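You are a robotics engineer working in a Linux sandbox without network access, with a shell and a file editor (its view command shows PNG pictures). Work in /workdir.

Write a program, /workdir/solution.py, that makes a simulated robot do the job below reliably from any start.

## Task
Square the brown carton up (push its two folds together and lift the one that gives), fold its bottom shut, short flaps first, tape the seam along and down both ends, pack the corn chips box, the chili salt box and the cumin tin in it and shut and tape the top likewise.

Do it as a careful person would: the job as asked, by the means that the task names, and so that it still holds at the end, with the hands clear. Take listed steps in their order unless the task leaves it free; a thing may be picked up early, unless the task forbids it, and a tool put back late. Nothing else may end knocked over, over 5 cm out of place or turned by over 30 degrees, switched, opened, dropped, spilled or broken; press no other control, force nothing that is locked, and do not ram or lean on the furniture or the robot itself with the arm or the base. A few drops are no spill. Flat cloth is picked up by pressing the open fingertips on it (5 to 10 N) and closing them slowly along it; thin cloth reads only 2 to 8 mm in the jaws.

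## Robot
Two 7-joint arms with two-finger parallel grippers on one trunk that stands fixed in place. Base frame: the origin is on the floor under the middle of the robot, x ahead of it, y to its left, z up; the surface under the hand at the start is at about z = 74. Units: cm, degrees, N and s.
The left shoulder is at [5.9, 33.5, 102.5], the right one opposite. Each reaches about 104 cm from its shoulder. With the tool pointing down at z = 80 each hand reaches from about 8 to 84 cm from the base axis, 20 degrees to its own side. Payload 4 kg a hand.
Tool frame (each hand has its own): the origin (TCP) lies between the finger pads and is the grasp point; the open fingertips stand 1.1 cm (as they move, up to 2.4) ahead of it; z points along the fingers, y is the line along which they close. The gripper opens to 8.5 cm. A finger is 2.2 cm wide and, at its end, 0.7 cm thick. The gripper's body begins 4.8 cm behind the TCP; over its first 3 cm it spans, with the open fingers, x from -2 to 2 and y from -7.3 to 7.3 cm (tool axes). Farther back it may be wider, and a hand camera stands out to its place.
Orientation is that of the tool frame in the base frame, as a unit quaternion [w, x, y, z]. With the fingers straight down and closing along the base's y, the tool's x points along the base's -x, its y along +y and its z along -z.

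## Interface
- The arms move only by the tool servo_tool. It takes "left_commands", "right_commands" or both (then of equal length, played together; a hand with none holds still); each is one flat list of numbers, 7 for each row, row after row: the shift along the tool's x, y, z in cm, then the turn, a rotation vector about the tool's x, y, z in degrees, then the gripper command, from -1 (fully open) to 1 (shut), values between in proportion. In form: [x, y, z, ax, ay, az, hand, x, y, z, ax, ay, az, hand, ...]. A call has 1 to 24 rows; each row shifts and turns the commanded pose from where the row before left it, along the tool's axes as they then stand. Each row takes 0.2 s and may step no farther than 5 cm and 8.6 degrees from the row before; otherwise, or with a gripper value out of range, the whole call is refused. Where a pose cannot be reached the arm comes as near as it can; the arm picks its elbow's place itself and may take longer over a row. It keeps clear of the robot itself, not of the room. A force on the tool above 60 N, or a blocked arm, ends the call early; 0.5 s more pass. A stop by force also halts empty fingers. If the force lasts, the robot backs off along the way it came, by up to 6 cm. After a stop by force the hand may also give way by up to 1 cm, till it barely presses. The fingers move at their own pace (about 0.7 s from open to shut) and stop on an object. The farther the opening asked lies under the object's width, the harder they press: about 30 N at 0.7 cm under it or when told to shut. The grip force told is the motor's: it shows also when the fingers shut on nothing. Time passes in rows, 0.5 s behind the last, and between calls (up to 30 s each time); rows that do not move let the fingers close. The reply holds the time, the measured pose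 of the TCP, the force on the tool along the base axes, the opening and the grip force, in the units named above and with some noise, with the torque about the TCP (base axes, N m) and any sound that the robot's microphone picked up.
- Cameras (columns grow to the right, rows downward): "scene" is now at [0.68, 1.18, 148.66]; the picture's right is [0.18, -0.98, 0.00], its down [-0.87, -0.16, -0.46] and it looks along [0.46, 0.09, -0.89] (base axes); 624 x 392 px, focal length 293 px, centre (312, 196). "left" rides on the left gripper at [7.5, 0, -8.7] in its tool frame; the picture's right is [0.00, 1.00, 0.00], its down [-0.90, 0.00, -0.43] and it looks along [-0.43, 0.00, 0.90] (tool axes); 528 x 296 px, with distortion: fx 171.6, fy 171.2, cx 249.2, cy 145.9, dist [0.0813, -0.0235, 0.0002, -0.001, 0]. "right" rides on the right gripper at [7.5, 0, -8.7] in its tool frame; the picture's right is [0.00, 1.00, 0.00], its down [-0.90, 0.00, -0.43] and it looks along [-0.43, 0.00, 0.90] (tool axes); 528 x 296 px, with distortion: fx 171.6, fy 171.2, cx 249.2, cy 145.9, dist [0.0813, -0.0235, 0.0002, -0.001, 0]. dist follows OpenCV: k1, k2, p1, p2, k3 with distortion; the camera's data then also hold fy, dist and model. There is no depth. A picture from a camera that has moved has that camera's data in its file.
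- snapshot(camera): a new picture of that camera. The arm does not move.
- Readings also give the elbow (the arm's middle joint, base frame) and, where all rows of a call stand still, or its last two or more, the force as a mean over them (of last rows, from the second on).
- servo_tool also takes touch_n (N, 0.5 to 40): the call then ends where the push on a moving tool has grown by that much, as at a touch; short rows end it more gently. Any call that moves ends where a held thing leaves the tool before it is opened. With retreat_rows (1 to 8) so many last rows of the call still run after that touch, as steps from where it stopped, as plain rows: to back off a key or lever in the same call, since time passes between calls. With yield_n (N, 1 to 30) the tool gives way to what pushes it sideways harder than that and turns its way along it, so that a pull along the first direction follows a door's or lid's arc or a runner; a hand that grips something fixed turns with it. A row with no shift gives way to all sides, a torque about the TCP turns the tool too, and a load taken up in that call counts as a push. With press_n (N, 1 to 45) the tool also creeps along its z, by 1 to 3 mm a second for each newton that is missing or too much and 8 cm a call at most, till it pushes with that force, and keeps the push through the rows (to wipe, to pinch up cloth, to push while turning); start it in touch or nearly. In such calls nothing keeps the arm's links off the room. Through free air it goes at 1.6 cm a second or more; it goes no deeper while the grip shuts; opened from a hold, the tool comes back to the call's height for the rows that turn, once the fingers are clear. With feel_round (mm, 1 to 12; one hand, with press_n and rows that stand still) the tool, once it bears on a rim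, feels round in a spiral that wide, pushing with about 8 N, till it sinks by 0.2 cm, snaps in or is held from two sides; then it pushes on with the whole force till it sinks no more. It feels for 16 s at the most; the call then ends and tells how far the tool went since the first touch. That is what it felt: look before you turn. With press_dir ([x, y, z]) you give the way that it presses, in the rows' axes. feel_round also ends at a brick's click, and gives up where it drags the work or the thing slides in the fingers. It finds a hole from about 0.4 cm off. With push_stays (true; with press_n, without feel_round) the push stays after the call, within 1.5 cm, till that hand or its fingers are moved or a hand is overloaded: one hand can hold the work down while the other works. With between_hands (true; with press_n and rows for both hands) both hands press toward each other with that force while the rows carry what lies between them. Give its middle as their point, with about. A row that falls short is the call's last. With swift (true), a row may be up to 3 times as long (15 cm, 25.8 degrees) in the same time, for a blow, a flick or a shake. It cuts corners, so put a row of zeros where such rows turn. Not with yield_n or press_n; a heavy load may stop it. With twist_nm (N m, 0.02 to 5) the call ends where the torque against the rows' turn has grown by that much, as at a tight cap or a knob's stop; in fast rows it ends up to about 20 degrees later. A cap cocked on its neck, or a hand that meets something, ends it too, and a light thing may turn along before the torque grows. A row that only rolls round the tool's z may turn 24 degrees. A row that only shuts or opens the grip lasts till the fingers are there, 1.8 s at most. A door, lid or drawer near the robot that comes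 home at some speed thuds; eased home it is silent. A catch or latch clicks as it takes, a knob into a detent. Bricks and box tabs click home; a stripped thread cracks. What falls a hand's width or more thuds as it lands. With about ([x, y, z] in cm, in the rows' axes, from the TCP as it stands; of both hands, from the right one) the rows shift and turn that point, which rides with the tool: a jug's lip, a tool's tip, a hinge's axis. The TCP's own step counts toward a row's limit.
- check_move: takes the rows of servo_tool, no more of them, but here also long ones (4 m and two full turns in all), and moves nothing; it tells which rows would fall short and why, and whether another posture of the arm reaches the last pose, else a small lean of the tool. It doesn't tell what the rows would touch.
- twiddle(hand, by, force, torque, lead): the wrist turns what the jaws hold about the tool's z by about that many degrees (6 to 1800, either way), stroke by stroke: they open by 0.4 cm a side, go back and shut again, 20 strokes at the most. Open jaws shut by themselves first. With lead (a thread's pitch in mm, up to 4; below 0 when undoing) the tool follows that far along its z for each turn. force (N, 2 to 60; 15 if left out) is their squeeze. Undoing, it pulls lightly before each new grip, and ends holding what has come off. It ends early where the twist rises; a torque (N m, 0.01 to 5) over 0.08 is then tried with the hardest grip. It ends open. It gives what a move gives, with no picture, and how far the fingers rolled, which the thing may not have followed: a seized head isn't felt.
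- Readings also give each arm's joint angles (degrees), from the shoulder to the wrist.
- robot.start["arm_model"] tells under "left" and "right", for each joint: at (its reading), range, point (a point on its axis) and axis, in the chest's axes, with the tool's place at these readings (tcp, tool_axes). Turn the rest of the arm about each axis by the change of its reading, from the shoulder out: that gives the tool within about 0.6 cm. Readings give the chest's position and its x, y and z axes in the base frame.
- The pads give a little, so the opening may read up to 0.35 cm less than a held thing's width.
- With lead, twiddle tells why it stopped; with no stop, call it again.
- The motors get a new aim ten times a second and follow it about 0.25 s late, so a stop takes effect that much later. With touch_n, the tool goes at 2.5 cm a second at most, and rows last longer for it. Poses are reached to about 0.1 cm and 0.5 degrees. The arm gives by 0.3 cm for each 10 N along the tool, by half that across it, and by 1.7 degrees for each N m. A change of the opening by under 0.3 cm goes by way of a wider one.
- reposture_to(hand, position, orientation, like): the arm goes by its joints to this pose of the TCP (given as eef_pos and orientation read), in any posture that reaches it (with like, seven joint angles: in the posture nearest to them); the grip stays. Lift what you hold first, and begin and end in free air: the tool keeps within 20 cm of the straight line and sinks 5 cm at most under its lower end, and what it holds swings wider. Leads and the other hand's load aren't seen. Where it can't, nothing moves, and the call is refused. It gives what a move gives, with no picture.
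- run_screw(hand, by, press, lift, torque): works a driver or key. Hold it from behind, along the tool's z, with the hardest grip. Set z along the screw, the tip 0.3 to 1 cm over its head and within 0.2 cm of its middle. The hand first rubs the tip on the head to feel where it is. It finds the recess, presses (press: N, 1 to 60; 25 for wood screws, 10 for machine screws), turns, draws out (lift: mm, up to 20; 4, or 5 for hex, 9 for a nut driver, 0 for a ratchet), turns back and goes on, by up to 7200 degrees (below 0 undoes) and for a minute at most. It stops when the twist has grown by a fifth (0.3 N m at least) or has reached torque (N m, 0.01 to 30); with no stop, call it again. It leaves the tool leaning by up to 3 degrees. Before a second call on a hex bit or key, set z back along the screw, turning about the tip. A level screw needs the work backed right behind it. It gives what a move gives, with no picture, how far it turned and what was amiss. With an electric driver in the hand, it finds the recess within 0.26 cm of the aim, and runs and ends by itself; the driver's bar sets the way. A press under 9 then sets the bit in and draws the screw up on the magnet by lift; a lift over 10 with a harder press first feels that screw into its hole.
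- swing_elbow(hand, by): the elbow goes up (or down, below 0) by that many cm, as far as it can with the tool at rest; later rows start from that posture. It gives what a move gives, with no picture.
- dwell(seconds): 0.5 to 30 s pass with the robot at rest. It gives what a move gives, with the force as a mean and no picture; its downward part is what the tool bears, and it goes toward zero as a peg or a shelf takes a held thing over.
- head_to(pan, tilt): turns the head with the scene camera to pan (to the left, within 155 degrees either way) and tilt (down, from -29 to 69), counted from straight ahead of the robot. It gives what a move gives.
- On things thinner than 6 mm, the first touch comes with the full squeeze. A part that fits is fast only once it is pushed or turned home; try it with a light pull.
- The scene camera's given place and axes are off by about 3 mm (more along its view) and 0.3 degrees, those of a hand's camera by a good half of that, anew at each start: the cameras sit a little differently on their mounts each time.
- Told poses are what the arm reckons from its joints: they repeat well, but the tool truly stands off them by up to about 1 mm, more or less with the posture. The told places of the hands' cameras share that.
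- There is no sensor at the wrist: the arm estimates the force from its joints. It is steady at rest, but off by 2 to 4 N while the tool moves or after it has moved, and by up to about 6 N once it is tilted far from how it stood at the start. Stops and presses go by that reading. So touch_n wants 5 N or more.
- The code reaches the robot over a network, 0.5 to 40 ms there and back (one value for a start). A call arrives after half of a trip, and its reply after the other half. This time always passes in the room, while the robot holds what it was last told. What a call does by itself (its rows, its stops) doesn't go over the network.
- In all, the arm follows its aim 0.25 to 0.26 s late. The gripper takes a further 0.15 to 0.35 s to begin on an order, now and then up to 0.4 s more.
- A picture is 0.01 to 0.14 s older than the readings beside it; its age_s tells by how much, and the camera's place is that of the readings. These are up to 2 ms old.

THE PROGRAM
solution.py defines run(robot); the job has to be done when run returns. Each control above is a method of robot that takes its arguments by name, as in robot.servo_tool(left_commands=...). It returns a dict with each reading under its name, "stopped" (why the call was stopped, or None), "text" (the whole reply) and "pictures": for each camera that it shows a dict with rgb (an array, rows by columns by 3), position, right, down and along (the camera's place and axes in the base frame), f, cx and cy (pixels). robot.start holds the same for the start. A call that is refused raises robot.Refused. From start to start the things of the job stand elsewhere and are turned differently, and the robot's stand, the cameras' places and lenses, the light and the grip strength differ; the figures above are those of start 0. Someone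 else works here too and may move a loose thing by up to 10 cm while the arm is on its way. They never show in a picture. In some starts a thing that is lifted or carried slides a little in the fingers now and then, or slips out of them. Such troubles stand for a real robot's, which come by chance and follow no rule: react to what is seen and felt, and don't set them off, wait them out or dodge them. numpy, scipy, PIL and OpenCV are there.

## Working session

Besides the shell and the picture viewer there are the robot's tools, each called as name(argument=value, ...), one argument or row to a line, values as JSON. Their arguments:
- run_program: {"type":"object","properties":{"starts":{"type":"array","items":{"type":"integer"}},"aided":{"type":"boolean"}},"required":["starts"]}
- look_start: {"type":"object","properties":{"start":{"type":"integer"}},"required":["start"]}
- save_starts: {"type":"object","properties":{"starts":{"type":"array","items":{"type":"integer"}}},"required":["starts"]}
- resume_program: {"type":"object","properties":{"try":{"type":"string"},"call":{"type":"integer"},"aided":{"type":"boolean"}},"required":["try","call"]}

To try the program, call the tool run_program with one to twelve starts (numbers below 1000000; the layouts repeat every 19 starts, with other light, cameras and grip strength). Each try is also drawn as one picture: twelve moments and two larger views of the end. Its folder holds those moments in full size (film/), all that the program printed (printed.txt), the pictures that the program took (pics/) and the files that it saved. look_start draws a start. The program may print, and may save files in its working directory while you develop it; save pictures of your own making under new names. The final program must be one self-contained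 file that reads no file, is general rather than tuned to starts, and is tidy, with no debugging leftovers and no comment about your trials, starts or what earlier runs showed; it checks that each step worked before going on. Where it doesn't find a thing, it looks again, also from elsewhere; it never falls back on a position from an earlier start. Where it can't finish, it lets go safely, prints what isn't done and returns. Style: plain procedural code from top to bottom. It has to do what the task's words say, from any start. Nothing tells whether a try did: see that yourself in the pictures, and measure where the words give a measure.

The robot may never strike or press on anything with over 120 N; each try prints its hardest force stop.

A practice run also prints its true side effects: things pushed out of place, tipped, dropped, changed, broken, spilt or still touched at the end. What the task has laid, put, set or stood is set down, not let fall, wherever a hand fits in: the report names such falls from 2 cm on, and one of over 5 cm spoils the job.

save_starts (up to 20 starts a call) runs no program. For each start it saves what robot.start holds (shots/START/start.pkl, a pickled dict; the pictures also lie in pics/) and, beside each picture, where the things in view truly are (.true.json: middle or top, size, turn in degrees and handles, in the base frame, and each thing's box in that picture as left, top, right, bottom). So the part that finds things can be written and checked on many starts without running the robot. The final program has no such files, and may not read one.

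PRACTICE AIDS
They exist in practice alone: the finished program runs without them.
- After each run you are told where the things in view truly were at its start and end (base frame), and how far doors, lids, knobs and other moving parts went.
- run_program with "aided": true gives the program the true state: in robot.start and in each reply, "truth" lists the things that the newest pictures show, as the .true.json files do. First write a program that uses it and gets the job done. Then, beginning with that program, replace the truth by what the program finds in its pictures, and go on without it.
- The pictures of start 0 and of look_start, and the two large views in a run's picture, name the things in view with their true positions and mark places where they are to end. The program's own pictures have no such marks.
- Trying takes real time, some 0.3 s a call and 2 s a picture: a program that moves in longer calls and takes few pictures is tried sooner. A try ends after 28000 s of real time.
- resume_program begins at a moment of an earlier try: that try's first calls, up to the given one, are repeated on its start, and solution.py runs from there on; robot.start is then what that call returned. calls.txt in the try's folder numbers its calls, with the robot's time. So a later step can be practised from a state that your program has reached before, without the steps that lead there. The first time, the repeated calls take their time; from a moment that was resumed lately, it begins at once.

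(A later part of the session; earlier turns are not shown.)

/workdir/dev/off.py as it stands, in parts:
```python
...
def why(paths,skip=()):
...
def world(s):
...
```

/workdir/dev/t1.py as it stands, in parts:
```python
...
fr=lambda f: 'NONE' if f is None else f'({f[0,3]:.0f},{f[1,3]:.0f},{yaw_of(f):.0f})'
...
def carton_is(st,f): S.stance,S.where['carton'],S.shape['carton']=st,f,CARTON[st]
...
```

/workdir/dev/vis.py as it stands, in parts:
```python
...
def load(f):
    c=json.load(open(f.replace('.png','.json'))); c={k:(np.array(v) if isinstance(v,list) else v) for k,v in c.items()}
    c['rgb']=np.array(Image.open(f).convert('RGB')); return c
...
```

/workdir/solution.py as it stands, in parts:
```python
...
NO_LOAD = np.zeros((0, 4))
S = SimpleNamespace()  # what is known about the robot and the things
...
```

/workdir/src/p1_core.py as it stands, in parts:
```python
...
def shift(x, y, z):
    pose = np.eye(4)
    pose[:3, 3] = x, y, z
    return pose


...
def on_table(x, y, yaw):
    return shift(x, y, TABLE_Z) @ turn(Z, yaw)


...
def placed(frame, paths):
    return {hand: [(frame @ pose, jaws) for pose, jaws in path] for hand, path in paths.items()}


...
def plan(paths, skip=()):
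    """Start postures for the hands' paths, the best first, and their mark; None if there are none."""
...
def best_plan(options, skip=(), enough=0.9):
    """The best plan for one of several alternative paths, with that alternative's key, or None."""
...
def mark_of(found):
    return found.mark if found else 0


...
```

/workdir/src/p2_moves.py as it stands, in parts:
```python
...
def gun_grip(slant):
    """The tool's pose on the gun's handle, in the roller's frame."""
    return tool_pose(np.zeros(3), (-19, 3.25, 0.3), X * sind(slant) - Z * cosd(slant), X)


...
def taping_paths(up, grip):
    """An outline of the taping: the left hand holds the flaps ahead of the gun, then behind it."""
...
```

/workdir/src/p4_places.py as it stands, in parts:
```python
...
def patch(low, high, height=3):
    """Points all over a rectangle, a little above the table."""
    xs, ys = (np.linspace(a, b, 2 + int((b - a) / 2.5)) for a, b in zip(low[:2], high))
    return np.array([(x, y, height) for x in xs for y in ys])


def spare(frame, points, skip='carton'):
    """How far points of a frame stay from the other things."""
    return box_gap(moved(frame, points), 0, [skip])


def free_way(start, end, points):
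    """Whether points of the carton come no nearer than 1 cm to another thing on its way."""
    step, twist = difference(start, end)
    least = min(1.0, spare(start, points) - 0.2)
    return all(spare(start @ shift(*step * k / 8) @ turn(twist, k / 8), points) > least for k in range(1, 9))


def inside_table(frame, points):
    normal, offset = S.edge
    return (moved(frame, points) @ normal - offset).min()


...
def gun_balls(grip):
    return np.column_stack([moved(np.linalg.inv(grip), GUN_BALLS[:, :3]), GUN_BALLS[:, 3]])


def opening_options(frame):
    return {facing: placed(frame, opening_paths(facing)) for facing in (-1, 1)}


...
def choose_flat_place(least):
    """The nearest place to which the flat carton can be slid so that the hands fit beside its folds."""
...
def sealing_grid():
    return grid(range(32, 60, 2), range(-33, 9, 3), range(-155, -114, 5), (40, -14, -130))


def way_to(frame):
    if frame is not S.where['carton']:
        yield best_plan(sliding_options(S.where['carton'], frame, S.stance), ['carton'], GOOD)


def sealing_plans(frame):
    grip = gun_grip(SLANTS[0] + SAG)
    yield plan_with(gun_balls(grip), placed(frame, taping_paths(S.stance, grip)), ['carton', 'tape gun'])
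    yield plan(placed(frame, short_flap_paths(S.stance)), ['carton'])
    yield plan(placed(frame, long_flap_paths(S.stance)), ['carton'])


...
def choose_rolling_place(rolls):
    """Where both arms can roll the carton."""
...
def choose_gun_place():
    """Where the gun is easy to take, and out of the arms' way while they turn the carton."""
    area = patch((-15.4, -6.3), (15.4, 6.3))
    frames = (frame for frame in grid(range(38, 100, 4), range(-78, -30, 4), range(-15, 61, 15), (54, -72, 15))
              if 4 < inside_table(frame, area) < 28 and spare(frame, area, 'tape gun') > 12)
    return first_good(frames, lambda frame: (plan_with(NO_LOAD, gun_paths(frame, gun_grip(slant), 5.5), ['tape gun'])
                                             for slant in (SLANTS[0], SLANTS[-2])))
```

```bash
cd /workdir; cat src/p4_places.py; cat src/p5_steps.py
```

```text
# ---------------------------------------------------------------- choosing where to work

def patch(low, high, height=3):
    """Points all over a rectangle, a little above the table."""
    xs, ys = (np.linspace(a, b, 2 + int((b - a) / 2.5)) for a, b in zip(low[:2], high))
    return np.array([(x, y, height) for x in xs for y in ys])


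def spare(frame, points, skip='carton'):
    """How far points of a frame stay from the other things."""
    return box_gap(moved(frame, points), 0, [skip])


def free_way(start, end, points):
    """Whether points of the carton come no nearer than 1 cm to another thing on its way."""
    step, twist = difference(start, end)
    least = min(1.0, spare(start, points) - 0.2)
    return all(spare(start @ shift(*step * k / 8) @ turn(twist, k / 8), points) > least for k in range(1, 9))


def inside_table(frame, points):
    normal, offset = S.edge
    return (moved(frame, points) @ normal - offset).min()


def plan_with(load, paths, skip):
    """Plan as if the right hand held this load."""
    held, S.load['right'] = S.load['right'], load
    found = plan(paths, skip)
    S.load['right'] = held
    return found


def gun_balls(grip):
    return np.column_stack([moved(np.linalg.inv(grip), GUN_BALLS[:, :3]), GUN_BALLS[:, 3]])


def opening_options(frame):
    return {facing: placed(frame, opening_paths(facing)) for facing in (-1, 1)}


def rolling_options(frame, before, after, angle):
    return {(roll, cone): carry_paths(frame, frame, before, after, angle, -np.sign(angle) * roll, cone)
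            for cone in (28, 38) for roll in (55, 35, 20, 70)}


def sliding_options(start, end, up):
    lift = 1.2 if free_way(start, end, patch((-12, -8.5), (12, 8.5))) else 7
    return {(roll, cone): carry_paths(start, end, up, up, 0, roll, cone, lift)
            for cone in (80, 86) for roll in (0, -15, 15)}


def packing_options(name, frame, carton):
    """Ways to pack one of the goods in which the hand fits beside it."""
    spins = range(0, 360, 45 if name == 'cumin tin' else 180)
    paths = {(hand, spin, facing, way): packing_path(name, frame, carton, spin, facing, way)
             for hand in HANDS for way in (0, 1) for spin in spins for facing in (1, -1)}
    return {key: {key[0]: path} for key, path in paths.items()
            if min(hand_room(raised(path[1], height), [name]) for height in (0, 4, 8)) > 0.5}


def grid(xs, ys, yaws, wanted):
    """Frames on the table, the most like the wanted (x, y, yaw) first."""
    places = sorted(((x, y, yaw) for x in xs for y in ys for yaw in yaws),
                    key=lambda place: np.linalg.norm(np.subtract(place, wanted) * (1, 0.7, 0.4)))
    return [on_table(*place) for place in places]


def first_good(frames, plans, most=40, least=0.1):
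    """The first frame whose plans are all good; failing that, the best of the first few, or None."""
    best, best_mark = None, least
    for count, frame in enumerate(frames):
        mark = 1
        for found in plans(frame):
            mark = min(mark, mark_of(found))
            if mark <= best_mark:
                break
        if mark > best_mark:
            best, best_mark = frame, mark
        if best_mark >= GOOD or count >= (5 * most if best is None else most):
            break
    return best


def choose_flat_place(least):
    """The nearest place to which the flat carton can be slid so that the hands fit beside its folds."""
    start = S.where['carton']
    area = patch(*CARTON['flat'][0])
    beside = np.array([(-14, y, 3) for y in (-5, 0, 5)] + [(x, y, 4) for x in (28, 31) for y in (-2, 2)])
    places = []
    for dx in range(-18, 13, 3):
        for dy in range(-14, 15, 2):
            for angle in range(-30, 31, 6):
                frame = shift(dx, dy, 0) @ start @ shift(7.5, 0, 0) @ turn(Z, angle) @ shift(-7.5, 0, 0)
                room = spare(frame, np.vstack([area, beside]))
                if room > 1 and inside_table(frame, [(-11, -9, 0), (26, -9, 0)]) > 0:
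                    cost = np.hypot(dx, dy) + abs(angle) / 5 + abs(wrap(yaw_of(frame) + 92)) / 4 - 4 * min(room, 3)
                    places.append((cost, frame))

    def plans(frame):
        yield best_plan(opening_options(frame), ['carton'], GOOD)
        yield plan(dragging_paths(start, frame), ['carton'])

    return first_good((frame for _, frame in sorted(places, key=lambda place: place[0])
                       if free_way(start, frame, area)), plans, 20, least)


def carton_places(frames, half_size):
    """Those frames where the carton stands on the table, with so much room round its middle, and can be slid to."""
    area, room = patch((-11.4, -8), (11.4, 8), 7), patch(np.negative(half_size), half_size)
    return (frame for frame in frames if inside_table(frame, [(-11.4, 0, 0), (11.4, 0, 0)]) > 1.5
            and inside_table(frame, area) > -4 and spare(frame, room) > 1 and free_way(S.where['carton'], frame, area))


def sealing_grid():
    return grid(range(32, 60, 2), range(-33, 9, 3), range(-155, -114, 5), (40, -14, -130))


def way_to(frame):
    if frame is not S.where['carton']:
        yield best_plan(sliding_options(S.where['carton'], frame, S.stance), ['carton'], GOOD)


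def sealing_plans(frame):
    grip = gun_grip(SLANTS[0] + SAG)
    yield plan_with(gun_balls(grip), placed(frame, taping_paths(S.stance, grip)), ['carton', 'tape gun'])
    yield plan(placed(frame, short_flap_paths(S.stance)), ['carton'])
    yield plan(placed(frame, long_flap_paths(S.stance)), ['carton'])


def choose_sealing_place():
    """Where both arms can fold and tape."""
    return first_good(carton_places([S.where['carton']] + sealing_grid(), (15, 10)),
                      lambda frame: chain(sealing_plans(frame), way_to(frame)), 60)


def choose_rolling_place(rolls):
    """Where both arms can roll the carton."""
    def plans(frame):
        for roll in reversed(rolls):
            yield best_plan(rolling_options(frame, *roll), ['carton'], GOOD)

    frames = [S.where['carton']] + grid(range(36, 68, 3), range(-33, 4, 3), range(-102, -70, 6), (42, -19, -96))
    return first_good(carton_places(frames, (16, 14)), lambda frame: chain(plans(frame), way_to(frame)))


def choose_packing_place(names):
    """Where the top flaps can be spread and a hand can bring these goods."""
    def plans(frame):
        here, S.where['carton'] = S.where['carton'], frame
        options = {name: packing_options(name, S.where[name], frame) for name in names}
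        S.where['carton'] = here
        if not all(options.values()):
            yield None
        for name in names:
            yield best_plan(options[name], [name, 'carton'], GOOD)
        yield plan(placed(frame, spreading_paths()), ['carton'])

    frames = grid(range(32, 60, 3), range(-33, 1, 3), range(-150, -79, 10), (39, -16, -125))
    return first_good(carton_places(frames, (14, 10)), lambda frame: chain(plans(frame), way_to(frame)))


def choose_gun_place():
    """Where the gun is easy to take, and out of the arms' way while they turn the carton."""
    area = patch((-15.4, -6.3), (15.4, 6.3))
    frames = (frame for frame in grid(range(38, 100, 4), range(-78, -30, 4), range(-15, 61, 15), (54, -72, 15))
              if 4 < inside_table(frame, area) < 28 and spare(frame, area, 'tape gun') > 12)
    return first_good(frames, lambda frame: (plan_with(NO_LOAD, gun_paths(frame, gun_grip(slant), 5.5), ['tape gun'])
                                             for slant in (SLANTS[0], SLANTS[-2])))


# ---------------------------------------------------------------- the steps

def approach(name, options, enough=3.6, skip=()):
    """Bring the hands to the start of the best of the paths made for a thing's place, and look again.

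    Returns those paths for the place where the thing is then seen.
    """
    for _ in range(4):
        before = S.where[name]
        chosen = best_plan(options(before), [name, *skip], enough)
        if not chosen:
            raise Failed(f'the arms cannot work on the {name} where it is')
        take_up(chosen)
        locate(name)
        distance, angle = apart(before, S.where[name])
        if distance < 2 and angle < 6:
            return options(S.where[name])[chosen.key]
    raise Failed(f'the {name} does not stay in its place')


def forces():
    return {hand: force(hand) for hand in HANDS}


def pushes(zero):
    """How hard each hand pushes, counted from an earlier reading."""
    return {hand: np.linalg.norm(force(hand) - zero[hand]) for hand in HANDS}


def feel(hand, waypoint_at, depths, wanted, direction):
    """Press step by step in a direction until the push has grown by so much; returns the depth."""
    go({hand: [waypoint_at(depths[0])]}, 0.5, 3)
    zero = force(hand)
    for depth in depths[1:]:
        go({hand: [waypoint_at(depth)]}, 0.3, 3)
        if (zero - force(hand)) @ direction >= wanted:
            trace(f'felt {depth:.2f}')
            return depth
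    raise Failed(f'the {hand} hand does not meet what it should')


def carton_is(stance, frame):
    S.stance, S.where['carton'], S.shape['carton'] = stance, frame, CARTON[stance]


def make_room():
    """Slide the flat carton to where the hands fit beside its folds, if they do not fit where it lies."""
    start = S.where['carton']
    here = best_plan(opening_options(start), ['carton'])
    if here and here.mark >= 2.5:
        return

    def marks(frame):
        yield best_plan(opening_options(frame), ['carton'], 3)
        yield plan(dragging_paths(start, frame), ['carton'])

    end = first_good(flat_places(), marks, 2.8, 30)
    if end is None:
        take_gun()
        lay_gun(choose_gun_place())
        end = first_good(flat_places(), marks, 2.8, 30)
    if end is None:
        raise Failed('there is no room to open the carton')
    paths = approach('carton', lambda frame: {0: dragging_paths(frame, end)})
    go(part(paths, 0, 2), 2)
    for hand, path in paths.items():
        depth = feel(hand, lambda d: raised(path[2], -d), np.arange(-0.75, 1, 0.25), 6, -Z)
        paths[hand] = [raised(waypoint, -depth) for waypoint in path]
    go(part(paths, 2, -1), 0.8)
    trace('dragged')
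    go(part(paths, -1), 1.5)
    carton_is('flat', end)
    locate('carton')


def square_up():
    paths = approach('carton', opening_options)
    go(part(paths, 0, 2), 2, 2)
    zero = forces()
    go(part(paths, 2, 3), 0.4)
    go(part(paths, 3, 5), 0.2, 2)
    trace('squeezed')
    if min(pushes(zero).values()) < 8:
        raise Failed('the folds are not between the hands')
    go(part(paths, 5, 9), 0.5)
    trace('lifted')
    go(part(paths, 9, 16), 0.8)
    trace('up')
    go(part(paths, 16, 17), 0.3)
    go(part(paths, 17, 19), 2)
    trace('hooked')
    go(part(paths, 19, 23), 0.8)
    trace('over')
    wait(20)
    go(part(paths, 23), 0.7)
    carton_is('lying', S.where['carton'] @ shift(12.4, 0, 0))
    locate('carton')
    trace('square')


def carry(options, stance):
    """Take the carton between both hands along one of the paths, and set it down."""
    paths = approach('carton', options)
    go(part(paths, 0, 2), 2, 2)
    zero = forces()
    go(part(paths, 2, 3), 0.4, 2)
    trace('squeezed')
    if min(pushes(zero).values()) < 3:
        raise Failed('the carton is not between the hands')
    go(part(paths, 3, -3), 1.2)
    trace('carried')
    go(part(paths, -3, -2), 0.3, 1)
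    go(part(paths, -2, -1), 0.6)
    go(part(paths, -1), 2)


def slide(end):
    distance, angle = apart(S.where['carton'], end)
    if distance > 1.5 or angle > 4:
        carry(lambda frame: sliding_options(frame, end, S.stance), S.stance)
        carton_is(S.stance, end)
        locate('carton')
        trace('slid')


def roll_over(rolls):
    """Roll the carton by quarter turns about its length and bring it to the sealing place."""
    slide(choose_rolling_place(S.where['carton'], rolls, S.sealing))
    for before, after, angle in rolls:
        carry(lambda frame: rolling_options(frame, before, after, angle), after)
        carton_is(after, S.where['carton'])
        locate('carton')
        trace('rolled')
    slide(S.sealing)


def bend(paths, deepest, seconds, limit):
    """Push two flaps along the paths, hold them at the deepest waypoint and let them go."""
    go(part(paths, 0, 2), 2, 2)
    zero = forces()
    for i in range(2, deepest + 1):
        go(part(paths, i, i + 1), 1.0)
        if max(pushes(zero).values()) > limit:
            break
    wait(seconds)
    go(part(paths, deepest + 1, -1), 1.0)
    go(part(paths, -1), 2)
    trace('bent')


def fold_flaps(spread):
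    bend(approach('carton', lambda frame: {0: placed(frame, short_flap_paths(S.stance))}), 12, 18, 12)
    bend(approach('carton', lambda frame: {0: placed(frame, long_flap_paths(S.stance, spread))}), 11, 15, 12)


def spread_flaps():
    bend(approach('carton', lambda frame: {0: placed(frame, spreading_paths())}), 9, 10, 10)


def take_gun():
    path = approach('tape gun', lambda frame: {0: gun_paths(frame, gun_grip(40), 5.5)})['right']
    go({'right': path[:2]}, 1.5)
    go({'right': [(path[1][0], 0)]}, rest=6)
    go({'right': [(path[2][0], 0)]}, 1.0, 2)
    trace('gun')
    if not 1.6 < width('right') < 2.8:
        raise Failed('the tape gun is not in the hand')
    S.grip = gun_grip(44)
    S.load['right'] = gun_balls(S.grip)
    if S.home is None:
        S.home = S.where['tape gun']
    del S.where['tape gun']


def lay_gun(frame):
    above, down, _ = gun_paths(frame, S.grip, 0)['right']
    chosen = plan_with(NO_LOAD, {'right': [raised(above, 3), down]}, [])
    if not chosen:
        raise Failed('the tape gun cannot be laid down')
    take_up(chosen)
    go({'right': [raised(down, 2)]}, 1.5)
    depth = feel('right', lambda d: raised(down, -d), np.arange(-1.5, 1.1, 0.25), 6, -Z)
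    pose = raised(down, -depth)[0]
    go({'right': [(pose, 5.5)]}, rest=5)
    go({'right': [raised((pose, 5.5), 12)]}, 1.0)
    S.load['right'], S.where['tape gun'] = NO_LOAD, frame
    locate('tape gun')
    trace('laid')


def heard(sound):
    return ' '.join(S.heard).count(sound)


def tape():
    """Tape up the first end, along the seam and down the last end, and cut the tape."""
    approach('carton', lambda frame: {0: placed(frame, taping_paths(S.stance, S.grip))})
    lid = S.where['carton'] @ shift(0, 0, MIDDLE[S.stance] + 5.3)

    def gun(along, height, tilt):
        return lid @ roller_at(along, height, tilt) @ S.grip, 0.0

    def roll(*spots, step=0.5):
        go({'right': [gun(*spot) for spot in spots]}, step, 2)

    def roller():
        return (np.linalg.inv(lid) @ pose_of('right') @ np.linalg.inv(S.grip))[:3, 3]

    def meet_end(side, height, tilt, first):
        """Bring the roller against an end wall till the arm gives; returns where it is then told to be."""
        for along in np.arange(first, 9.5, -0.2):
            roll((side * along, height, tilt))
            if side * roller()[0] - along > 0.6:
                trace(f'end {along:.1f} {np.round(roller(),2).tolist()}')
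                return side * along
        raise Failed('the roller does not meet the end of the carton')

    def left(make, along, height, lean):
        pose, jaws = make(along, height, lean)
        return lid @ pose, jaws

    def hold_lid(along, lean):
        go({'left': [left(on_lid, along, 5.5, lean)]}, 1.5)
        feel('left', lambda d: left(on_lid, along, -d, lean), [-5.5, *np.arange(0.5, 2.5, 0.3)], 16, -Z)

    hold_lid(6, 15)
    roll((-14.5, 2, FIRST), (-14, -LEG, FIRST), step=1.5)
    first = meet_end(-1, -LEG, FIRST, 13.4)
    roll((first, 0, FIRST), (first, 1.5, FIRST), (first + 1.3, 1.7, FIRST), step=0.4)
    top = -feel('right', lambda d: gun(first + 1.3, -d, FIRST), np.arange(-1.7, 0.5, 0.15), 6, -Z)
    roll((-5, top, FIRST))
    go({'left': [left(on_lid, 6, 4, 15)]}, 0.7)
    go({'left': [left(beside_lid, 6, 0, 15), left(beside_lid, -6, 0, -10)]})
    roll((8, top, CUTTING))
    hold_lid(-6, -10)
    last = first + 23.6
    roll((last - 0.5, top, LAST), (last, top - 0.15, LAST), (last + 0.4, top - 0.45, LAST), (last + 0.7, top - 1, LAST),
         step=0.3)
    last = meet_end(1, top - 1.8, LAST, last + 0.7)
    roll((last, -LEG, LAST), step=0.4)
    trace('leg')
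    S.heard = []
    for tilt in range(-46, -27, 3):
        go({'right': [gun(last, -LEG, tilt)]}, 0.5, 3)
        cut = heard('snap')
        if cut:
            break
    trace(f'cut {tilt} {np.round(roller(),2).tolist()}')
    roll((last + 3.5, -LEG, tilt))
    roll((17, 4, CUTTING), step=1.5)
    go({'left': [left(on_lid, -6, 9, -10)]}, 1.0)
    trace('taped')


def pack(name):
    path = approach(name, lambda frame: packing_options(name, frame, S.where['carton']), skip=['carton'])['left']
    go({'left': path[:2]}, 1.2)
    go({'left': path[2:3]}, rest=5)
    go({'left': path[3:7]}, 1.5, 2)
    trace(f'carried {width("left")}')
    del S.where[name]
    go({'left': [raised(path[7], 2)]}, 1.0)
    depth = feel('left', lambda d: raised(path[7], -d), np.arange(-1.2, 1.3, 0.3), 4, -Z)
    go({'left': [raised(path[8], -depth)]}, rest=4)
    go({'left': path[9:]}, 1.0)
    trace('packed')
```

```bash
cd /workdir; for f in dev/truth.py dev/aided.py dev/job.py dev/off.py dev/t1.py dev/mk.sh dev/last.sh dev/vis.py; do echo "#### $f"; cat $f; done
```

```text
#### dev/truth.py


np.set_printoptions(precision=1, suppress=True, linewidth=200)
NAMES={'tape gun':'red tape gun','leaflet':'carton leaflet',**{n:n for n in GOODS}}
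KNOWN={}
def truth():
    for t in S.last.get('truth',[]): KNOWN[t['name']]=t
    return {t['name']:t for t in S.last.get('truth',[])}
def true_carton():
    t=truth(); f=t.get('brown carton')
    if not f: return None
    k=t.get('brown carton back wall'); l=t.get('brown carton left wall'); r=t.get('brown carton right wall')
    c=np.array(f['centre'])
    if S.stance=='flat': pass
    elif S.stance=='lying': pass
    elif k: c=(c+k['centre'])/2
    elif l and r: c=(np.array(l['centre'])+r['centre'])/2
    else: c=np.array(t['brown carton inside'].get('centre') or t['brown carton inside']['top'])
    return on_table(c[0],c[1],f['yaw'])
def true_pose(name):
    if name=='carton': return true_carton()
    t=truth().get(NAMES[name])
    return t and on_table(*t['centre'][:2],t['yaw'])
QUIET=()
WATCH={}
def watch(n):
    for k,t in truth().items():
        if k in NAMES.values():
            held=[h for h in HANDS if S.last[h+'_gripper_force']>8 and width(h)>1 and np.linalg.norm(pose_of(h)[:3,3]-t['centre'])<12]
            key=held[0] if held else None
            c=moved(np.linalg.inv(pose_of(key)),t['centre']) if key else np.array(t['centre'])
            if k in WATCH and WATCH[k][0]==key and np.linalg.norm(c-WATCH[k][1])>.45: print(f'   ! {k} moved',c-WATCH[k][1],'in',key,f'#{n}')
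            if k not in WATCH or WATCH[k][0]!=key or np.linalg.norm(c-WATCH[k][1])>.45: WATCH[k]=(key,c)
def trace(tag):
    if tag.split()[0] in QUIET: return
    s=[];c=''
    for n,t in truth().items():
        if n=='brown carton': c=f"{t['centre']} y{t['yaw']:.0f} t{t['tilt']}".replace(', ',' ')
        elif 'now' in t:
            w=n.split()[2:]
            if w[0] in SHOWN and w[1]==S.stance or w[1]=='wall' and w[0]=='left': s.append((w[1][0]+(w[0][0] if w[0]!='back' else 'k').upper())+f"{t['now']:.0f}")
    h=' '.join(x[7:] for x in S.heard); S.heard=[]
    print(tag,f"#{S.robot.n} t{S.last['time']:.0f}",c,' '.join(x for x in sorted(s) if x[2:] not in('0','-0')),np.round(force('left')).astype(int),np.round(force('right')).astype(int),h)
SHOWN=('left','right','front','back')
class Counted:
    def __init__(s,r,n): s.r=r; s.n=n; s.Refused=r.Refused; s.start=r.start
    def __getattr__(s,k):
        def f(**a):
            try: out=getattr(s.r,k)(**a)
            except s.Refused as e:
                raise
            finally: s.n+=1
            if out.get('stopped') and 'left the tool' not in out['stopped']: print('STOP',k,out['stopped'][:200])
            if 'left_eef_pos' in out and 'truth' in out:
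                last,S.last=S.last,out; watch(s.n); S.last=last
            if 'left the tool' in (out.get('stopped') or '') and any(len(l) for l in S.load.values()): print('LEFT',out['stopped'][:100],s.n)
            return out
        return f
def dev_begin(robot,stance='flat',n=0):
    if 'arm_model' not in robot.start: robot.start['arm_model']=ARM
    begin(Counted(robot,n)); S.shape=dict(SHAPES); S.stance=stance; S.shape['carton']=CARTON[stance]
    if n:
        for h in HANDS: S.goal[h]=(S.aim[h],0 if S.last[h+'_gripper_force']>8 else min(OPEN,width(h)))
    truth()
def guarded(f):
    import pickle,traceback
    try: f()
    except Exception:
        print('\n'.join(l for l in traceback.format_exc().split('\n')[-14:] if 'File' in l or l[:1]!=' ')); trace('FAILED')
        pickle.dump({k:v for k,v in vars(S).items() if k!='robot'},open('state.pkl','wb'))
def holding_gun():
    S.grip=gun_grip(44); S.load['right']=gun_balls(S.grip); S.where.pop('tape gun',None)
def gun_err():
    t=truth().get('red tape gun')
    if t:
        G=pose_of('right')@np.linalg.inv(S.grip); print('   gun centre in its believed frame',moved(np.linalg.inv(G),t['centre'])-(-14.15,5.05,0),'w',width('right'))
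def snap(c): return S.robot.snapshot(camera=c)['pictures'][c]
SHOWN=('left','front','back')
def look_at(hand,target,frm,dist,spins=(0,90,180,270)):
    d=-unit(frm); opts={}
    for sp in spins:
        up=unit(Z-d*(Z@d)) if abs(d[2])<.95 else X
        up=moved(turn(d,sp),up)
        z=d*cosd(25.5)+up*sind(25.5); x=up*cosd(25.5)-d*sind(25.5)
        opts[sp]={hand:[(tool_pose((7.5,0,-8.7),np.asarray(target)-d*dist,z,x),S.goal[hand][1])]}
    c=best_plan(opts)
    if c: take_up(c); return snap(hand)
    print('cannot look from',frm)
#### dev/aided.py
SHOWN=()
EDGES=[([39.3, -9.0], [1.0, 0.0, 0.0], 22), ([44.2, -17.1], [1.0, 0.0, 0.0], 31), ([41.5, -22.9], [1.0, 0.0, 0.0], 22), ([38.7, -11.9], [1.0, 0.0, 0.0], 20), ([33.2, -10.5], [1.0, 0.0, 0.0], 21), ([40.7, -16.7], [1.0, 0.0, 0.0], 21), ([40.3, -16.0], [1.0, 0.0, 0.0], 21), ([36.9, -10.5], [1.0, 0.0, 0.0], 25), ([42.1, -14.5], [1.0, 0.0, 0.0], 26), ([51.8, -14.3], [1.0, 0.0, 0.0], 25), ([62.6, -6.6], [0.69, 0.72, 0.0], 14.3), ([36.0, -11.1], [1.0, 0.0, 0.0], 21), ([37.6, -9.8], [1.0, 0.0, 0.0], 25), ([37.4, -8.9], [1.0, 0.0, 0.0], 22), ([44.6, -12.6], [1.0, 0.0, 0.0], 26), ([38.2, -12.9], [1.0, 0.0, 0.0], 21), ([40.0, -12.5], [1.0, 0.0, 0.0], 21), ([35.5, -10.8], [1.0, 0.0, 0.0], 20), ([55.3, -21.6], [1.0, 0.0, 0.0], 31)]
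def locate(name):
    p=true_pose(name)
    if p is None:
        if name in S.where: print('not in view',name)
        return
    if name in S.where:
        d,a=apart(S.where[name],p)
        if d>1 or (a>3 and name!='cumin tin'): print(f'  {name} off by {d:.1f} cm {a:.0f} deg #{S.robot.n}')
    S.where[name]=p
def survey():
    for n in ['carton',*NAMES]: locate(n)
    if S.robot.n==0:
        for pan in (-40,10,-15):
            S.last=S.robot.head_to(pan=pan,tilt=55)
            for n in ['carton',*NAMES]: locate(n)
        print('missing',[n for n in NAMES if n not in S.where])
    e=min(EDGES,key=lambda e:np.linalg.norm(S.where['carton'][:2,3]-e[0])); S.edge=(np.array(e[1]),e[2])
#### dev/job.py
def seal(spread):
    fold_flaps(spread); take_gun(); tape()
def whole():
    survey(); make_room(); square_up()
    S.sealing=choose_sealing_place(); print('sealing',S.sealing[:2,3],yaw_of(S.sealing))
    roll_over([('lying','bottom',-90)])
    seal(0); lay_gun(choose_gun_place())
    roll_over([('bottom','lying',90),('lying','top',90)])
    spread_flaps()
    for n in GOODS: pack(n)
    seal(60); lay_gun(S.home)
    for h in HANDS: park(h)
#### dev/off.py
# offline harness
import pickle,json,glob,time,sys
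for f in sys.argv[0:0] or ['src/p1_core.py','src/p2_moves.py','src/p4_places.py']: exec(open(f).read())
np.set_printoptions(precision=2, suppress=True, linewidth=200)
def things(s):
    th={}
    for f in glob.glob(f'shots/{s}/pics/*.true.json'):
        for t in json.load(open(f))['things']: th[t['name']]=t
    return th
def fake(s):
    st=pickle.load(open(f'shots/{s}/start.pkl','rb'))
    begin(SimpleNamespace(start=st)); return things(s)
def why(paths,skip=()):
    out=[]
    for h,path in subdivide(paths,3,7).items():
        q=postures(h,path[0][0]); 
        if not len(q): out.append(h[0]+':nostart'); continue
        tr=[q]; er=[]
        for p,_ in path[1:]:
            q,e=step_toward(h,step_toward(h,q,p)[0],p); tr.append(q); er.append(e)
        tr=np.array(tr); er=np.max(er,0); a=S.arm[h]; M=np.minimum(tr-a.low,a.high-tr); m=M.min((0,2))
        b,r=arm_balls(h,tr,[j for _,j in path]); R=free_room(b,r,skip); room=R.min(0)
        i=np.argmax(np.minimum(m/5,room)-10*er); t,j=np.unravel_index(M[:,i].argmin(),M[:,i].shape)
        k=R[:,i].argmin(); B=b[k,i]; parts={'table':B[:,2]-r-TABLE_Z+.6,'box':box_gap(B[:,None],r[:,None],skip),'self':np.array([[99]*9+[ball_gap(B[:6],r[:6],B[[n]],r[[n]]) for n in range(9,len(r))]][0])}
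        w=min(parts,key=lambda w:parts[w].min()); kb=f'{parts[w].argmin()}{w}'
        out.append(f'{h[0]}: m{m[i]:.0f} j{j+1}={tr[t,i,j]:.0f}@{t}/{len(tr)} room{room[i]:.1f}@{k} ball{kb} err{er[i]:.1f} step{np.abs(np.diff(tr[:,i],axis=0)).max():.0f}')
    return ' | '.join(out)
NAMES={'carton':'brown carton','tape gun':'red tape gun','leaflet':'carton leaflet',**{n:n for n in GOODS}}
def world(s):
    th=fake(s); S.shape=dict(SHAPES)
    if s==1: th['carton leaflet']=dict(centre=[93,-13],yaw=-82)
    if s==18: th['carton leaflet']=dict(centre=[86,-26],yaw=-79)
    if s==10 and 'red tape gun' not in th: th['red tape gun']=dict(centre=[89,-30],yaw=40)
    for n,t in NAMES.items():
        if t in th: S.where[n]=on_table(*th[t]['centre'][:2],th[t]['yaw'])
        else: print('missing',s,n)
    n=46 if s==10 else 0
    S.edge=(np.array([cosd(n),sind(n),0]),14.3 if s==10 else {1:31,2:22,3:20,4:21,5:21,6:21,7:25,8:26,9:25,11:21,12:25,13:22,14:26,15:21,16:21,17:20,18:31}.get(s,22))
def restore(run=None):
    f=sorted(glob.glob(f'runs/{run or ""}*/**/state.pkl',recursive=True))[-1]; print(f); vars(S).update(pickle.load(open(f,'rb')))
#### dev/t1.py
exec(open('dev/off.py').read())
fr=lambda f: 'NONE' if f is None else f'({f[0,3]:.0f},{f[1,3]:.0f},{yaw_of(f):.0f})'
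_fg=first_good
def first_good(frames,plans,*a):
    n=[0]
    def P(f): n[0]+=1; return plans(f)
    f=_fg(frames,P,*a); global info
    info=fr(f)+(f' m{min(mark_of(p) for p in plans(f)):.2f}' if f is not None else '')+f' n{n[0]}'; return f
def carton_is(st,f): S.stance,S.where['carton'],S.shape['carton']=st,f,CARTON[st]
for s in map(int,sys.argv[1:]):
    world(s); t=time.time(); out=[]; S.stance='flat'
    try:
        m=mark_of(best_plan(opening_options(S.where['carton']),['carton'])); out.append(f'open{m:.2f}')
        if m<0.45:
            f=choose_flat_place(.5)
            if f is None: S.where['tape gun']=choose_gun_place(); out.append('GUN'); f=choose_flat_place(.1)
            out.append('flat'+info); carton_is('flat',f)
        carton_is('lying',S.where['carton']@shift(11.3,0,0))
        f=choose_rolling_place([('lying','bottom',-90)]); out.append('roll'+info); carton_is('bottom',f)
        f=choose_sealing_place(); out.append('seal'+info); carton_is('bottom',f)
        S.where['tape gun']=choose_gun_place(); out.append('gun'+info)
        f=choose_rolling_place([('bottom','lying',90),('lying','top',90)]); out.append('roll'+info); carton_is('top',f)
        f=choose_packing_place(list(GOODS)); out.append('pack'+info); carton_is('top',f)
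        for n in GOODS: del S.where[n]
        f=choose_sealing_place(); out.append('seal'+info)
    except Exception as e: out.append(repr(e)[:60])
    print(s,f'{time.time()-t:.0f}s',' '.join(out),flush=True)
#### dev/mk.sh
#!/bin/bash
# usage: mk.sh  (main on stdin)
cd /workdir; cat src/p1_core.py src/p2_moves.py src/p3*.py src/p4_places.py src/p5_steps.py dev/arm.py dev/truth.py $EXTRA - 2>/dev/null > solution.py; python3 -m py_compile solution.py
#### dev/last.sh
#!/bin/bash
cd /workdir; date; D=$(ls -d runs/* | tail -1); echo $D; cut -c1-${W:-330} $D/printed.txt | tail -${N:-80}
F=$(ls $D/pics/*.png | grep -v /000_ | tail -${M:-12}); [ -n "$F" ] && python3 dev/mont.py view/a.png ${SC:-1} ${C:-3} $F
#### dev/vis.py
import numpy as np, json, cv2
from PIL import Image
def load(f):
    c=json.load(open(f.replace('.png','.json'))); c={k:(np.array(v) if isinstance(v,list) else v) for k,v in c.items()}
    c['rgb']=np.array(Image.open(f).convert('RGB')); return c
def project(c,P):
    d=np.asarray(P,float)-c['position']; z=d@c['along']; x=d@c['right']/z; y=d@c['down']/z
    if 'dist' in c:
        k1,k2,p1,p2,k3=c['dist']; r=x*x+y*y; s=1+k1*r+k2*r*r+k3*r**3
        x,y=x*s+2*p1*x*y+p2*(r+2*x*x), y*s+p1*(r+2*y*y)+2*p2*x*y
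        x=np.where(r>4.0,99,x)
    x=np.where(z>0,x,99)
    return np.stack([c['cx']+c['f']*x,c['cy']+c.get('fy',c['f'])*y],-1)
def ray(c,uv):
    K=np.array([[c['f'],0,c['cx']],[0,c.get('fy',c['f']),c['cy']],[0,0,1.]])
    x,y=cv2.undistortPointsIter(np.array([[uv]],float),K,c.get('dist',np.zeros(5)),None,None,(3,50,1e-9))[0,0]
    d=c['along']+x*c['right']+y*c['down']; return d/np.linalg.norm(d)
def ortho(c,o,a,b,ra,rb,s=20,grid=0):
    """plane through o spanned by a (columns) and b (up)"""
    A=np.arange(ra[0],ra[1],1/s); B=np.arange(rb[1],rb[0],-1/s)
    P=np.asarray(o)+A[None,:,None]*np.asarray(a)+B[:,None,None]*np.asarray(b)
    uv=project(c,P).astype(np.float32)
    im=cv2.remap(c['rgb'],uv[...,0],uv[...,1],cv2.INTER_CUBIC)
    if grid:
        ov=im.copy()
        for x in range(int(np.ceil(ra[0])),int(ra[1])+1):
            if x%grid==0:
                cv2.line(ov,(int((x-ra[0])*s),0),(int((x-ra[0])*s),im.shape[0]),(0,255,255),1); cv2.putText(im,str(x),(int((x-ra[0])*s)+2,12),0,.4,(0,255,255))
        for y in range(int(np.ceil(rb[0])),int(rb[1])+1):
            if y%grid==0:
                cv2.line(ov,(0,int((rb[1]-y)*s)),(im.shape[1],int((rb[1]-y)*s)),(0,255,255),1); cv2.putText(im,str(y),(2,int((rb[1]-y)*s)-2),0,.4,(0,255,255))
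        im=cv2.addWeighted(im,.8,ov,.2,0)
    return im
def save(f,ims,cols=1,gamma=1):
    h=max(i.shape[0] for i in ims); w=max(i.shape[1] for i in ims)
    W=np.zeros((h*((len(ims)+cols-1)//cols),w*min(cols,len(ims)),3),np.uint8)
    for j,i in enumerate(ims):
        if i.ndim==2: i=np.dstack([i]*3)
        W[h*(j//cols):h*(j//cols)+i.shape[0],w*(j%cols):w*(j%cols)+i.shape[1]]=i
    if gamma!=1: W=(255*(W/255.)**gamma).astype(np.uint8)
    Image.fromarray(W).save(f)
```

```bash
cd /workdir; cat > dev/t2.py <<'EOF'
exec(open('dev/t1.py').read().split('for s in map')[0])
for s in map(int,sys.argv[1:]):
    world(s); S.stance='flat'
    m=mark_of(best_plan(opening_options(S.where['carton']),['carton']))
    if m<0.45:
        f=choose_flat_place(.5)
        if f is None: S.where['tape gun']=choose_gun_place(); print('GUN'); f=choose_flat_place(.1)
        carton_is('flat',f)
    carton_is('lying',S.where['carton']@shift(11.3,0,0))
    f=choose_rolling_place([('lying','bottom',-90)]); carton_is('bottom',f)
    print(s,{n:fr(p) for n,p in S.where.items()})
    G=sealing_grid(); area, room = patch((-11.4, -8), (11.4, 8), 7), patch((-15,-10),(15,10))
    c=np.array([[inside_table(frame, [(-11.4, 0, 0), (11.4, 0, 0)]) > 1.5,inside_table(frame, area) > -4,spare(frame, room) > 1,free_way(S.where['carton'], frame, area)] for frame in G])
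    print(c.sum(0),c.all(1).sum())
    F=[g for g,k in zip(G,c.all(1)) if k]
    for frame in F[:10]:
        grip=gun_grip(44); S.load['right']=gun_balls(grip)
        w=why(placed(frame,taping_paths('bottom',grip)),['carton','tape gun']); S.load['right']=NO_LOAD
        print(fr(frame),[round(float(mark_of(p)),2) for p in chain(sealing_plans(frame),way_to(frame))],w)
EOF
OMP_NUM_THREADS=1 python3 dev/t2.py 1 2 10
```

```text
GUN
1 {'carton': '(45,-32,-92)', 'tape gun': '(54,-74,15)', 'leaflet': '(93,-13,-82)', 'corn chips box': '(46,9,28)', 'chili salt box': '(61,2,-126)', 'cumin tin': '(49,-1,165)'}
[1176 1162  668 1764] 388
(40,-18,-120) [0.0, 1.0, 1.0, 0.9] l: m18 j6=99@0/52 room4.0@19 ball5box err0.2 step7 | r: m5 j6=112@51/52 room8.8@41 ball31self err0.1 step7
(42,-21,-130) [0.0, 1.0, 0.92, 0.83] l: m11 j6=106@51/52 room2.8@19 ball5box err0.3 step10 | r: m7 j6=110@0/52 room7.6@42 ball31self err0.1 step7
(42,-21,-125) [0.0, 1.0, 0.91, 0.98] l: m12 j6=105@0/52 room3.7@19 ball5box err0.3 step10 | r: m3 j6=114@0/52 room8.6@41 ball31self err0.1 step7
(40,-21,-120) [0.0, 1.0, 1.0, 0.94] l: m9 j6=108@0/52 room3.6@0 ball3box err0.4 step10 | r: m1 j6=116@51/52 room9.0@40 ball31self err0.1 step6
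(40,-18,-115) [0.0, 1.0, 1.0, 1.0] l: m14 j6=103@0/52 room3.4@19 ball5box err0.2 step7 | r:nostart
(42,-21,-120) [0.0, 1.0, 1.0, 1.0] l:nostart | r:nostart
(44,-21,-125) [0.0, 1.0, 1.0, 1.0] l:nostart | r:nostart
(42,-24,-130) [0.0, 0.79, 1.0, 0.89] l:nostart | r: m5 j6=112@0/52 room7.8@42 ball31self err0.1 step7
(44,-21,-120) [0.0, 1.0, 1.0, 1.0] l:nostart | r:nostart
(42,-24,-135) [0.0, 0.0, 0.77, 0.75] l: m-2 j4=-0@50/52 room3.9@0 ball3box err0.9 step19 | r: m9 j6=108@0/52 room7.1@41 ball31self err0.2 step7
2 {'carton': '(48,-30,-117)', 'tape gun': '(42,-58,16)', 'leaflet': '(81,-18,-89)', 'corn chips box': '(29,2,65)', 'chili salt box': '(51,4,-12)', 'cumin tin': '(42,-5,-28)'}
[1708 1764  399 1652] 383
(46,-21,-135) [0.0, 0.0, 0.5, 0.78] l: m-4 j5=-179@27/52 room4.6@19 ball5box err1.5 step21 | r:nostart
(44,-24,-130) [0.0, 0.0, 0.96, 0.57] l:nostart | r:nostart
(36,-24,-125) [0.0, 0.59, 0.85, 0.0] l:nostart | r: m0 j6=117@51/52 room6.3@43 ball31self err0.1 step7
(38,-24,-120) [0.0, 0.88, 0.69, 0.15] l:nostart | r: m-3 j6=120@51/52 room7.7@40 ball31self err0.1 step6
(42,-24,-140) [0.0, 0.0, 0.56, 0.35] l: m-1 j4=1@50/52 room0.7@18 ball5box err1.2 step29 | r: m13 j6=104@0/52 room3.9@42 ball5box err0.2 step7
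(44,-24,-135) [0.0, 0.0, 0.95, 0.53] l:nostart | r: m4 j6=113@0/52 room8.4@41 ball31self err0.1 step7
(44,-21,-145) [0.0, 0.0, 0.8, 0.65] l: m-6 j5=-181@27/52 room4.1@19 ball6box err2.5 step24 | r: m14 j6=103@0/52 room3.7@42 ball31self err0.2 step7
(46,-21,-140) [0.0, 0.0, 0.57, 0.79] l: m-16 j4=-14@35/52 room1.7@18 ball5box err1.8 step37 | r: m5 j6=112@0/52 room8.3@40 ball31self err0.2 step7
(36,-24,-120) [0.0, 0.68, 0.46, 0.0] l:nostart | r: m-4 j6=121@51/52 room6.6@41 ball31self err0.1 step6
(44,-24,-140) [0.0, 0.0, 0.51, 0.53] l: m-24 j4=-22@50/52 room-3.7@18 ball5box err3.0 step38 | r: m9 j6=108@0/52 room6.0@42 ball5box err0.2 step7
10 {'carton': '(60,-21,-96)', 'tape gun': '(89,-30,40)', 'leaflet': '(79,24,-35)', 'corn chips box': '(53,18,-163)', 'chili salt box': '(40,-6,177)', 'cumin tin': '(42,5,-131)'}
[ 568  800  557 1764] 44
(54,-15,-115) [0.0, 0.81, 0.86, 1.0] l:nostart | r:nostart
(56,-15,-130) [0.0, 0.0, 0.75, 1.0] l: m-11 j4=-9@41/52 room1.9@19 ball5box err3.1 step26 | r:nostart
(56,-12,-130) [0.0, 0.0, 0.59, 1.0] l: m-24 j4=-22@33/52 room9.5@27 ball13self err2.0 step42 | r:nostart
(56,-15,-135) [0.0, 0.0, 0.53, 1.0] l: m-6 j4=-4@35/52 room5.5@19 ball5box err4.1 step16 | r:nostart
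(56,-15,-125) [0.0, 0.0, 0.79, 1.0] l:nostart | r:nostart
(56,-12,-125) [0.0, 0.0, 0.78, 1.0] l: m-15 j6=132@27/52 room8.7@27 ball13self err1.4 step24 | r:nostart
(56,-15,-140) [0.0, 0.0, 0.56, 1.0] l: m-2 j4=0@36/52 room6.6@18 ball5box err4.5 step19 | r:nostart
(56,-15,-120) [0.0, 0.0, 0.79, 1.0] l:nostart | r:nostart
(56,-12,-120) [0.0, 0.0, 0.7, 0.79] l: m-16 j4=-14@51/52 room-1.0@19 ball5box err0.6 step17 | r:nostart
(56,-15,-145) [0.0, 0.0, 1.0, 0.71] l: m-9 j4=-7@31/52 room7.6@18 ball5box err5.5 step31 | r:nostart
```

```bash
cd /workdir; cat > dev/t3.py <<'EOF'
exec(open('dev/t1.py').read().split('for s in map')[0])
world(0); S.where={}; S.stance=sys.argv[1]; sl=int(sys.argv[2])
grip=gun_grip(sl)
xs=range(30,58,3); ys=range(-33,4,3)
for yaw in range(-160,-105,10):
    print('yaw',yaw,'  y:',' '.join(f'{y:3d}' for y in ys))
    for x in xs:
        row=[]
        for y in ys:
            P=placed(on_table(x,y,yaw),taping_paths(S.stance,grip))
            S.load['right']=gun_balls(grip)
            l=mark_of(plan({'left':P['left']})); r=mark_of(plan({'right':P['right']}))
            b=mark_of(plan(P)) if l and r else 0
            row.append(''.join('.' if v<=0 else str(min(9,int(v*10))) for v in (l,r,b)))
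        print(f'   x {x}     ',' '.join(row))
EOF
time OMP_NUM_THREADS=1 python3 dev/t3.py bottom 44
```

```text
yaw -160   y: -33 -30 -27 -24 -21 -18 -15 -12  -9  -6  -3   0   3
   x 30      ... ... ... 0.. ... ... ... ... ... ... 2.. 4.. 3..
   x 33      ... ... ... ... 6.. 7.. 7.. 7.. 7.. 7.. 8.. 7.. 3..
   x 36      ... ... ... ... 2.. 7.. 9.. 9.. 9.. 9.. 9.. 8.. 3..
   x 39      .1. ... ... ... ... 3.. 8.. 9.. 9.. 9.. 9.. 3.. 4..
   x 42      .3. .2. ... ... ... ... 3.. 8.. 9.. 9.. 9.. 9.. 6..
   x 45      .6. .6. ... ... ... ... ... 3.. 7.. 9.. 9.. 9.. 7..
   x 48      .5. .7. .7. .2. .0. ... ... ... 2.. 6.. 8.. 9.. 4..
   x 51      ... ... .4. .6. .4. .0. ... ... ... ... 4.. 6.. 8..
   x 54      ... ... ... ... ... ... ... ... ... ... ... 1.. 4..
   x 57      ... ... ... ... ... ... ... ... ... ... ... ... ...
yaw -150   y: -33 -30 -27 -24 -21 -18 -15 -12  -9  -6  -3   0   3
   x 30      ... ... 2.. ... ... ... ... ... ... ... ... ... 1..
   x 33      ... ... ... 5.. 1.. 1.. 1.. 1.. 1.. 1.. 1.. 3.. 7..
   x 36      .1. .1. ... ... 7.. 9.. 9.. 9.. 9.. 9.. 9.. 9.. 9..
   x 39      .4. .5. .2. .1. 1.. 7.. 9.. 9.. 9.. 9.. 9.. 9.. 9..
   x 42      .6. .8. .7. .5. ... 2.. 7.. 9.. 9.. 9.. 9.. 9.. 9..
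   x 45      .3. .5. .7. .9. .5. .0. 1.. 700 9.. 9.. 9.. 9.. 9..
   x 48      ... ... .3. .5. .7. .8. .6. .2. 6.. 8.. 9.. 9.. 9..
   x 51      ... ... ... ... ... ... ... ... ... 4.. 7.. 9.. 9..
   x 54      ... ... ... ... ... ... ... ... ... ... ... 4.. 7..
   x 57      ... ... ... ... ... ... ... ... ... ... ... ... ...
yaw -140   y: -33 -30 -27 -24 -21 -18 -15 -12  -9  -6  -3   0   3
   x 30      ... ... ... 4.. ... ... ... ... ... ... ... ... ...
   x 33      ... ... .3. 600 2.. ... ... ... ... ... ... ... ...
   x 36      ... .1. .4. 633 811 5.. 4.. 4.. 4.. 4.. 4.. 4.. 6..
   x 39      ... .2. .5. .8. 777 944 9.. 9.. 9.. 9.. 9.. 9.. 9..
   x 42      .0. .3. .6. .8. .9. 797 955 911 911 922 9.. 9.. 9..
   x 45      ... ... .2. .4. .5. .6. 777 977 977 944 9.. 9.. 9..
   x 48      ... ... ... ... ... ... ... 6.. 9.. 9.. 9.. 9.. 9..
   x 51      ... ... ... ... ... ... ... ... 4.. 7.. 9.. 9.. 9..
   x 54      ... ... ... ... ... ... ... ... ... ... 5.. 7.. 9..
   x 57      ... ... ... ... ... ... ... ... ... ... ... 0.. 4..
yaw -130   y: -33 -30 -27 -24 -21 -18 -15 -12  -9  -6  -3   0   3
   x 30      ... ... ... 51. 30. ... ... ... ... ... ... ... ...
   x 33      ... ... ... 72. 654 343 .2. ... ... ... ... ... ...
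   x 36      ... ... ... .2. 965 898 494 232 2.. 2.. 2.. 211 2..
   x 39      ... ... ... .3. 962 997 999 999 977 955 966 644 7..
   x 42      ... ... .0. .3. 74. 954 955 966 966 955 9.. 9.. 9..
   x 45      ... ... ... ... ... 7.. 9.. 9.. 9.. 9.. 9.. 9.. 9..
   x 48      ... ... ... ... ... ... 6.. 9.. 9.. 9.. 9.. 9.. 9..
   x 51      ... ... ... ... ... ... ... 4.. 8.. 9.. 9.. 9.. 9..
   x 54      ... ... ... ... ... ... ... ... 1.. 6.. 8.. 9.. 9..
   x 57      ... ... ... ... ... ... ... ... ... ... 2.. 5.. 8..
yaw -120   y: -33 -30 -27 -24 -21 -18 -15 -12  -9  -6  -3   0   3
   x 30      ... ... ... ... 3.. 330 .4. .4. .1. ... ... ... ...
   x 33      ... ... ... ... 3.. 532 574 .9. .9. .4. .2. .3. .6.
   x 36      ... ... ... ... 70. 93. 963 494 191 191 181 161 1..
   x 39      ... ... ... ... .0. 93. 950 954 944 933 9.. 5.. 5..
   x 42      ... ... ... ... ... 9.. 9.. 9.. 9.. 9.. 9.. 9.. 9..
   x 45      ... ... ... ... ... 1.. 9.. 9.. 9.. 9.. 9.. 9.. 9..
   x 48      ... ... ... ... ... ... 9.. 9.. 9.. 9.. 9.. 9.. 9..
   x 51      ... ... ... ... ... ... ... 9.. 9.. 9.. 9.. 9.. 9..
   x 54      ... ... ... ... ... ... ... 2.. 7.. 9.. 9.. 9.. 9..
   x 57      ... ... ... ... ... ... ... ... ... 4.. 7.. 9.. 9..
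yaw -110   y: -33 -30 -27 -24 -21 -18 -15 -12  -9  -6  -3   0   3
   x 30      ... ... ... ... ... ... .2. .5. .8. .9. .9. .9. .8.
   x 33      ... ... ... ... ... ... 31. 240 181 .7. .6. .4. ...
   x 36      ... ... ... ... ... ... 71. 84. 740 332 2.. 2.. 2..
   x 39      ... ... ... ... ... ... 9.. 9.. 9.. 9.. 9.. 5.. 3..
   x 42      ... ... ... ... ... ... 9.. 9.. 9.. 9.. 9.. 9.. 7..
   x 45      ... ... ... ... ... ... 9.. 9.. 9.. 9.. 9.. 9.. 9..
   x 48      ... ... ... ... ... ... ... 9.. 9.. 9.. 9.. 9.. 9..
   x 51      ... ... ... ... ... ... ... 2.. 9.. 9.. 9.. 9.. 9..
   x 54      ... ... ... ... ... ... ... ... 9.. 9.. 9.. 9.. 9..
   x 57      ... ... ... ... ... ... ... ... ... 9.. 9.. 9.. 9..
real	0m57.992s
user	0m56.396s
sys	0m1.534s
```

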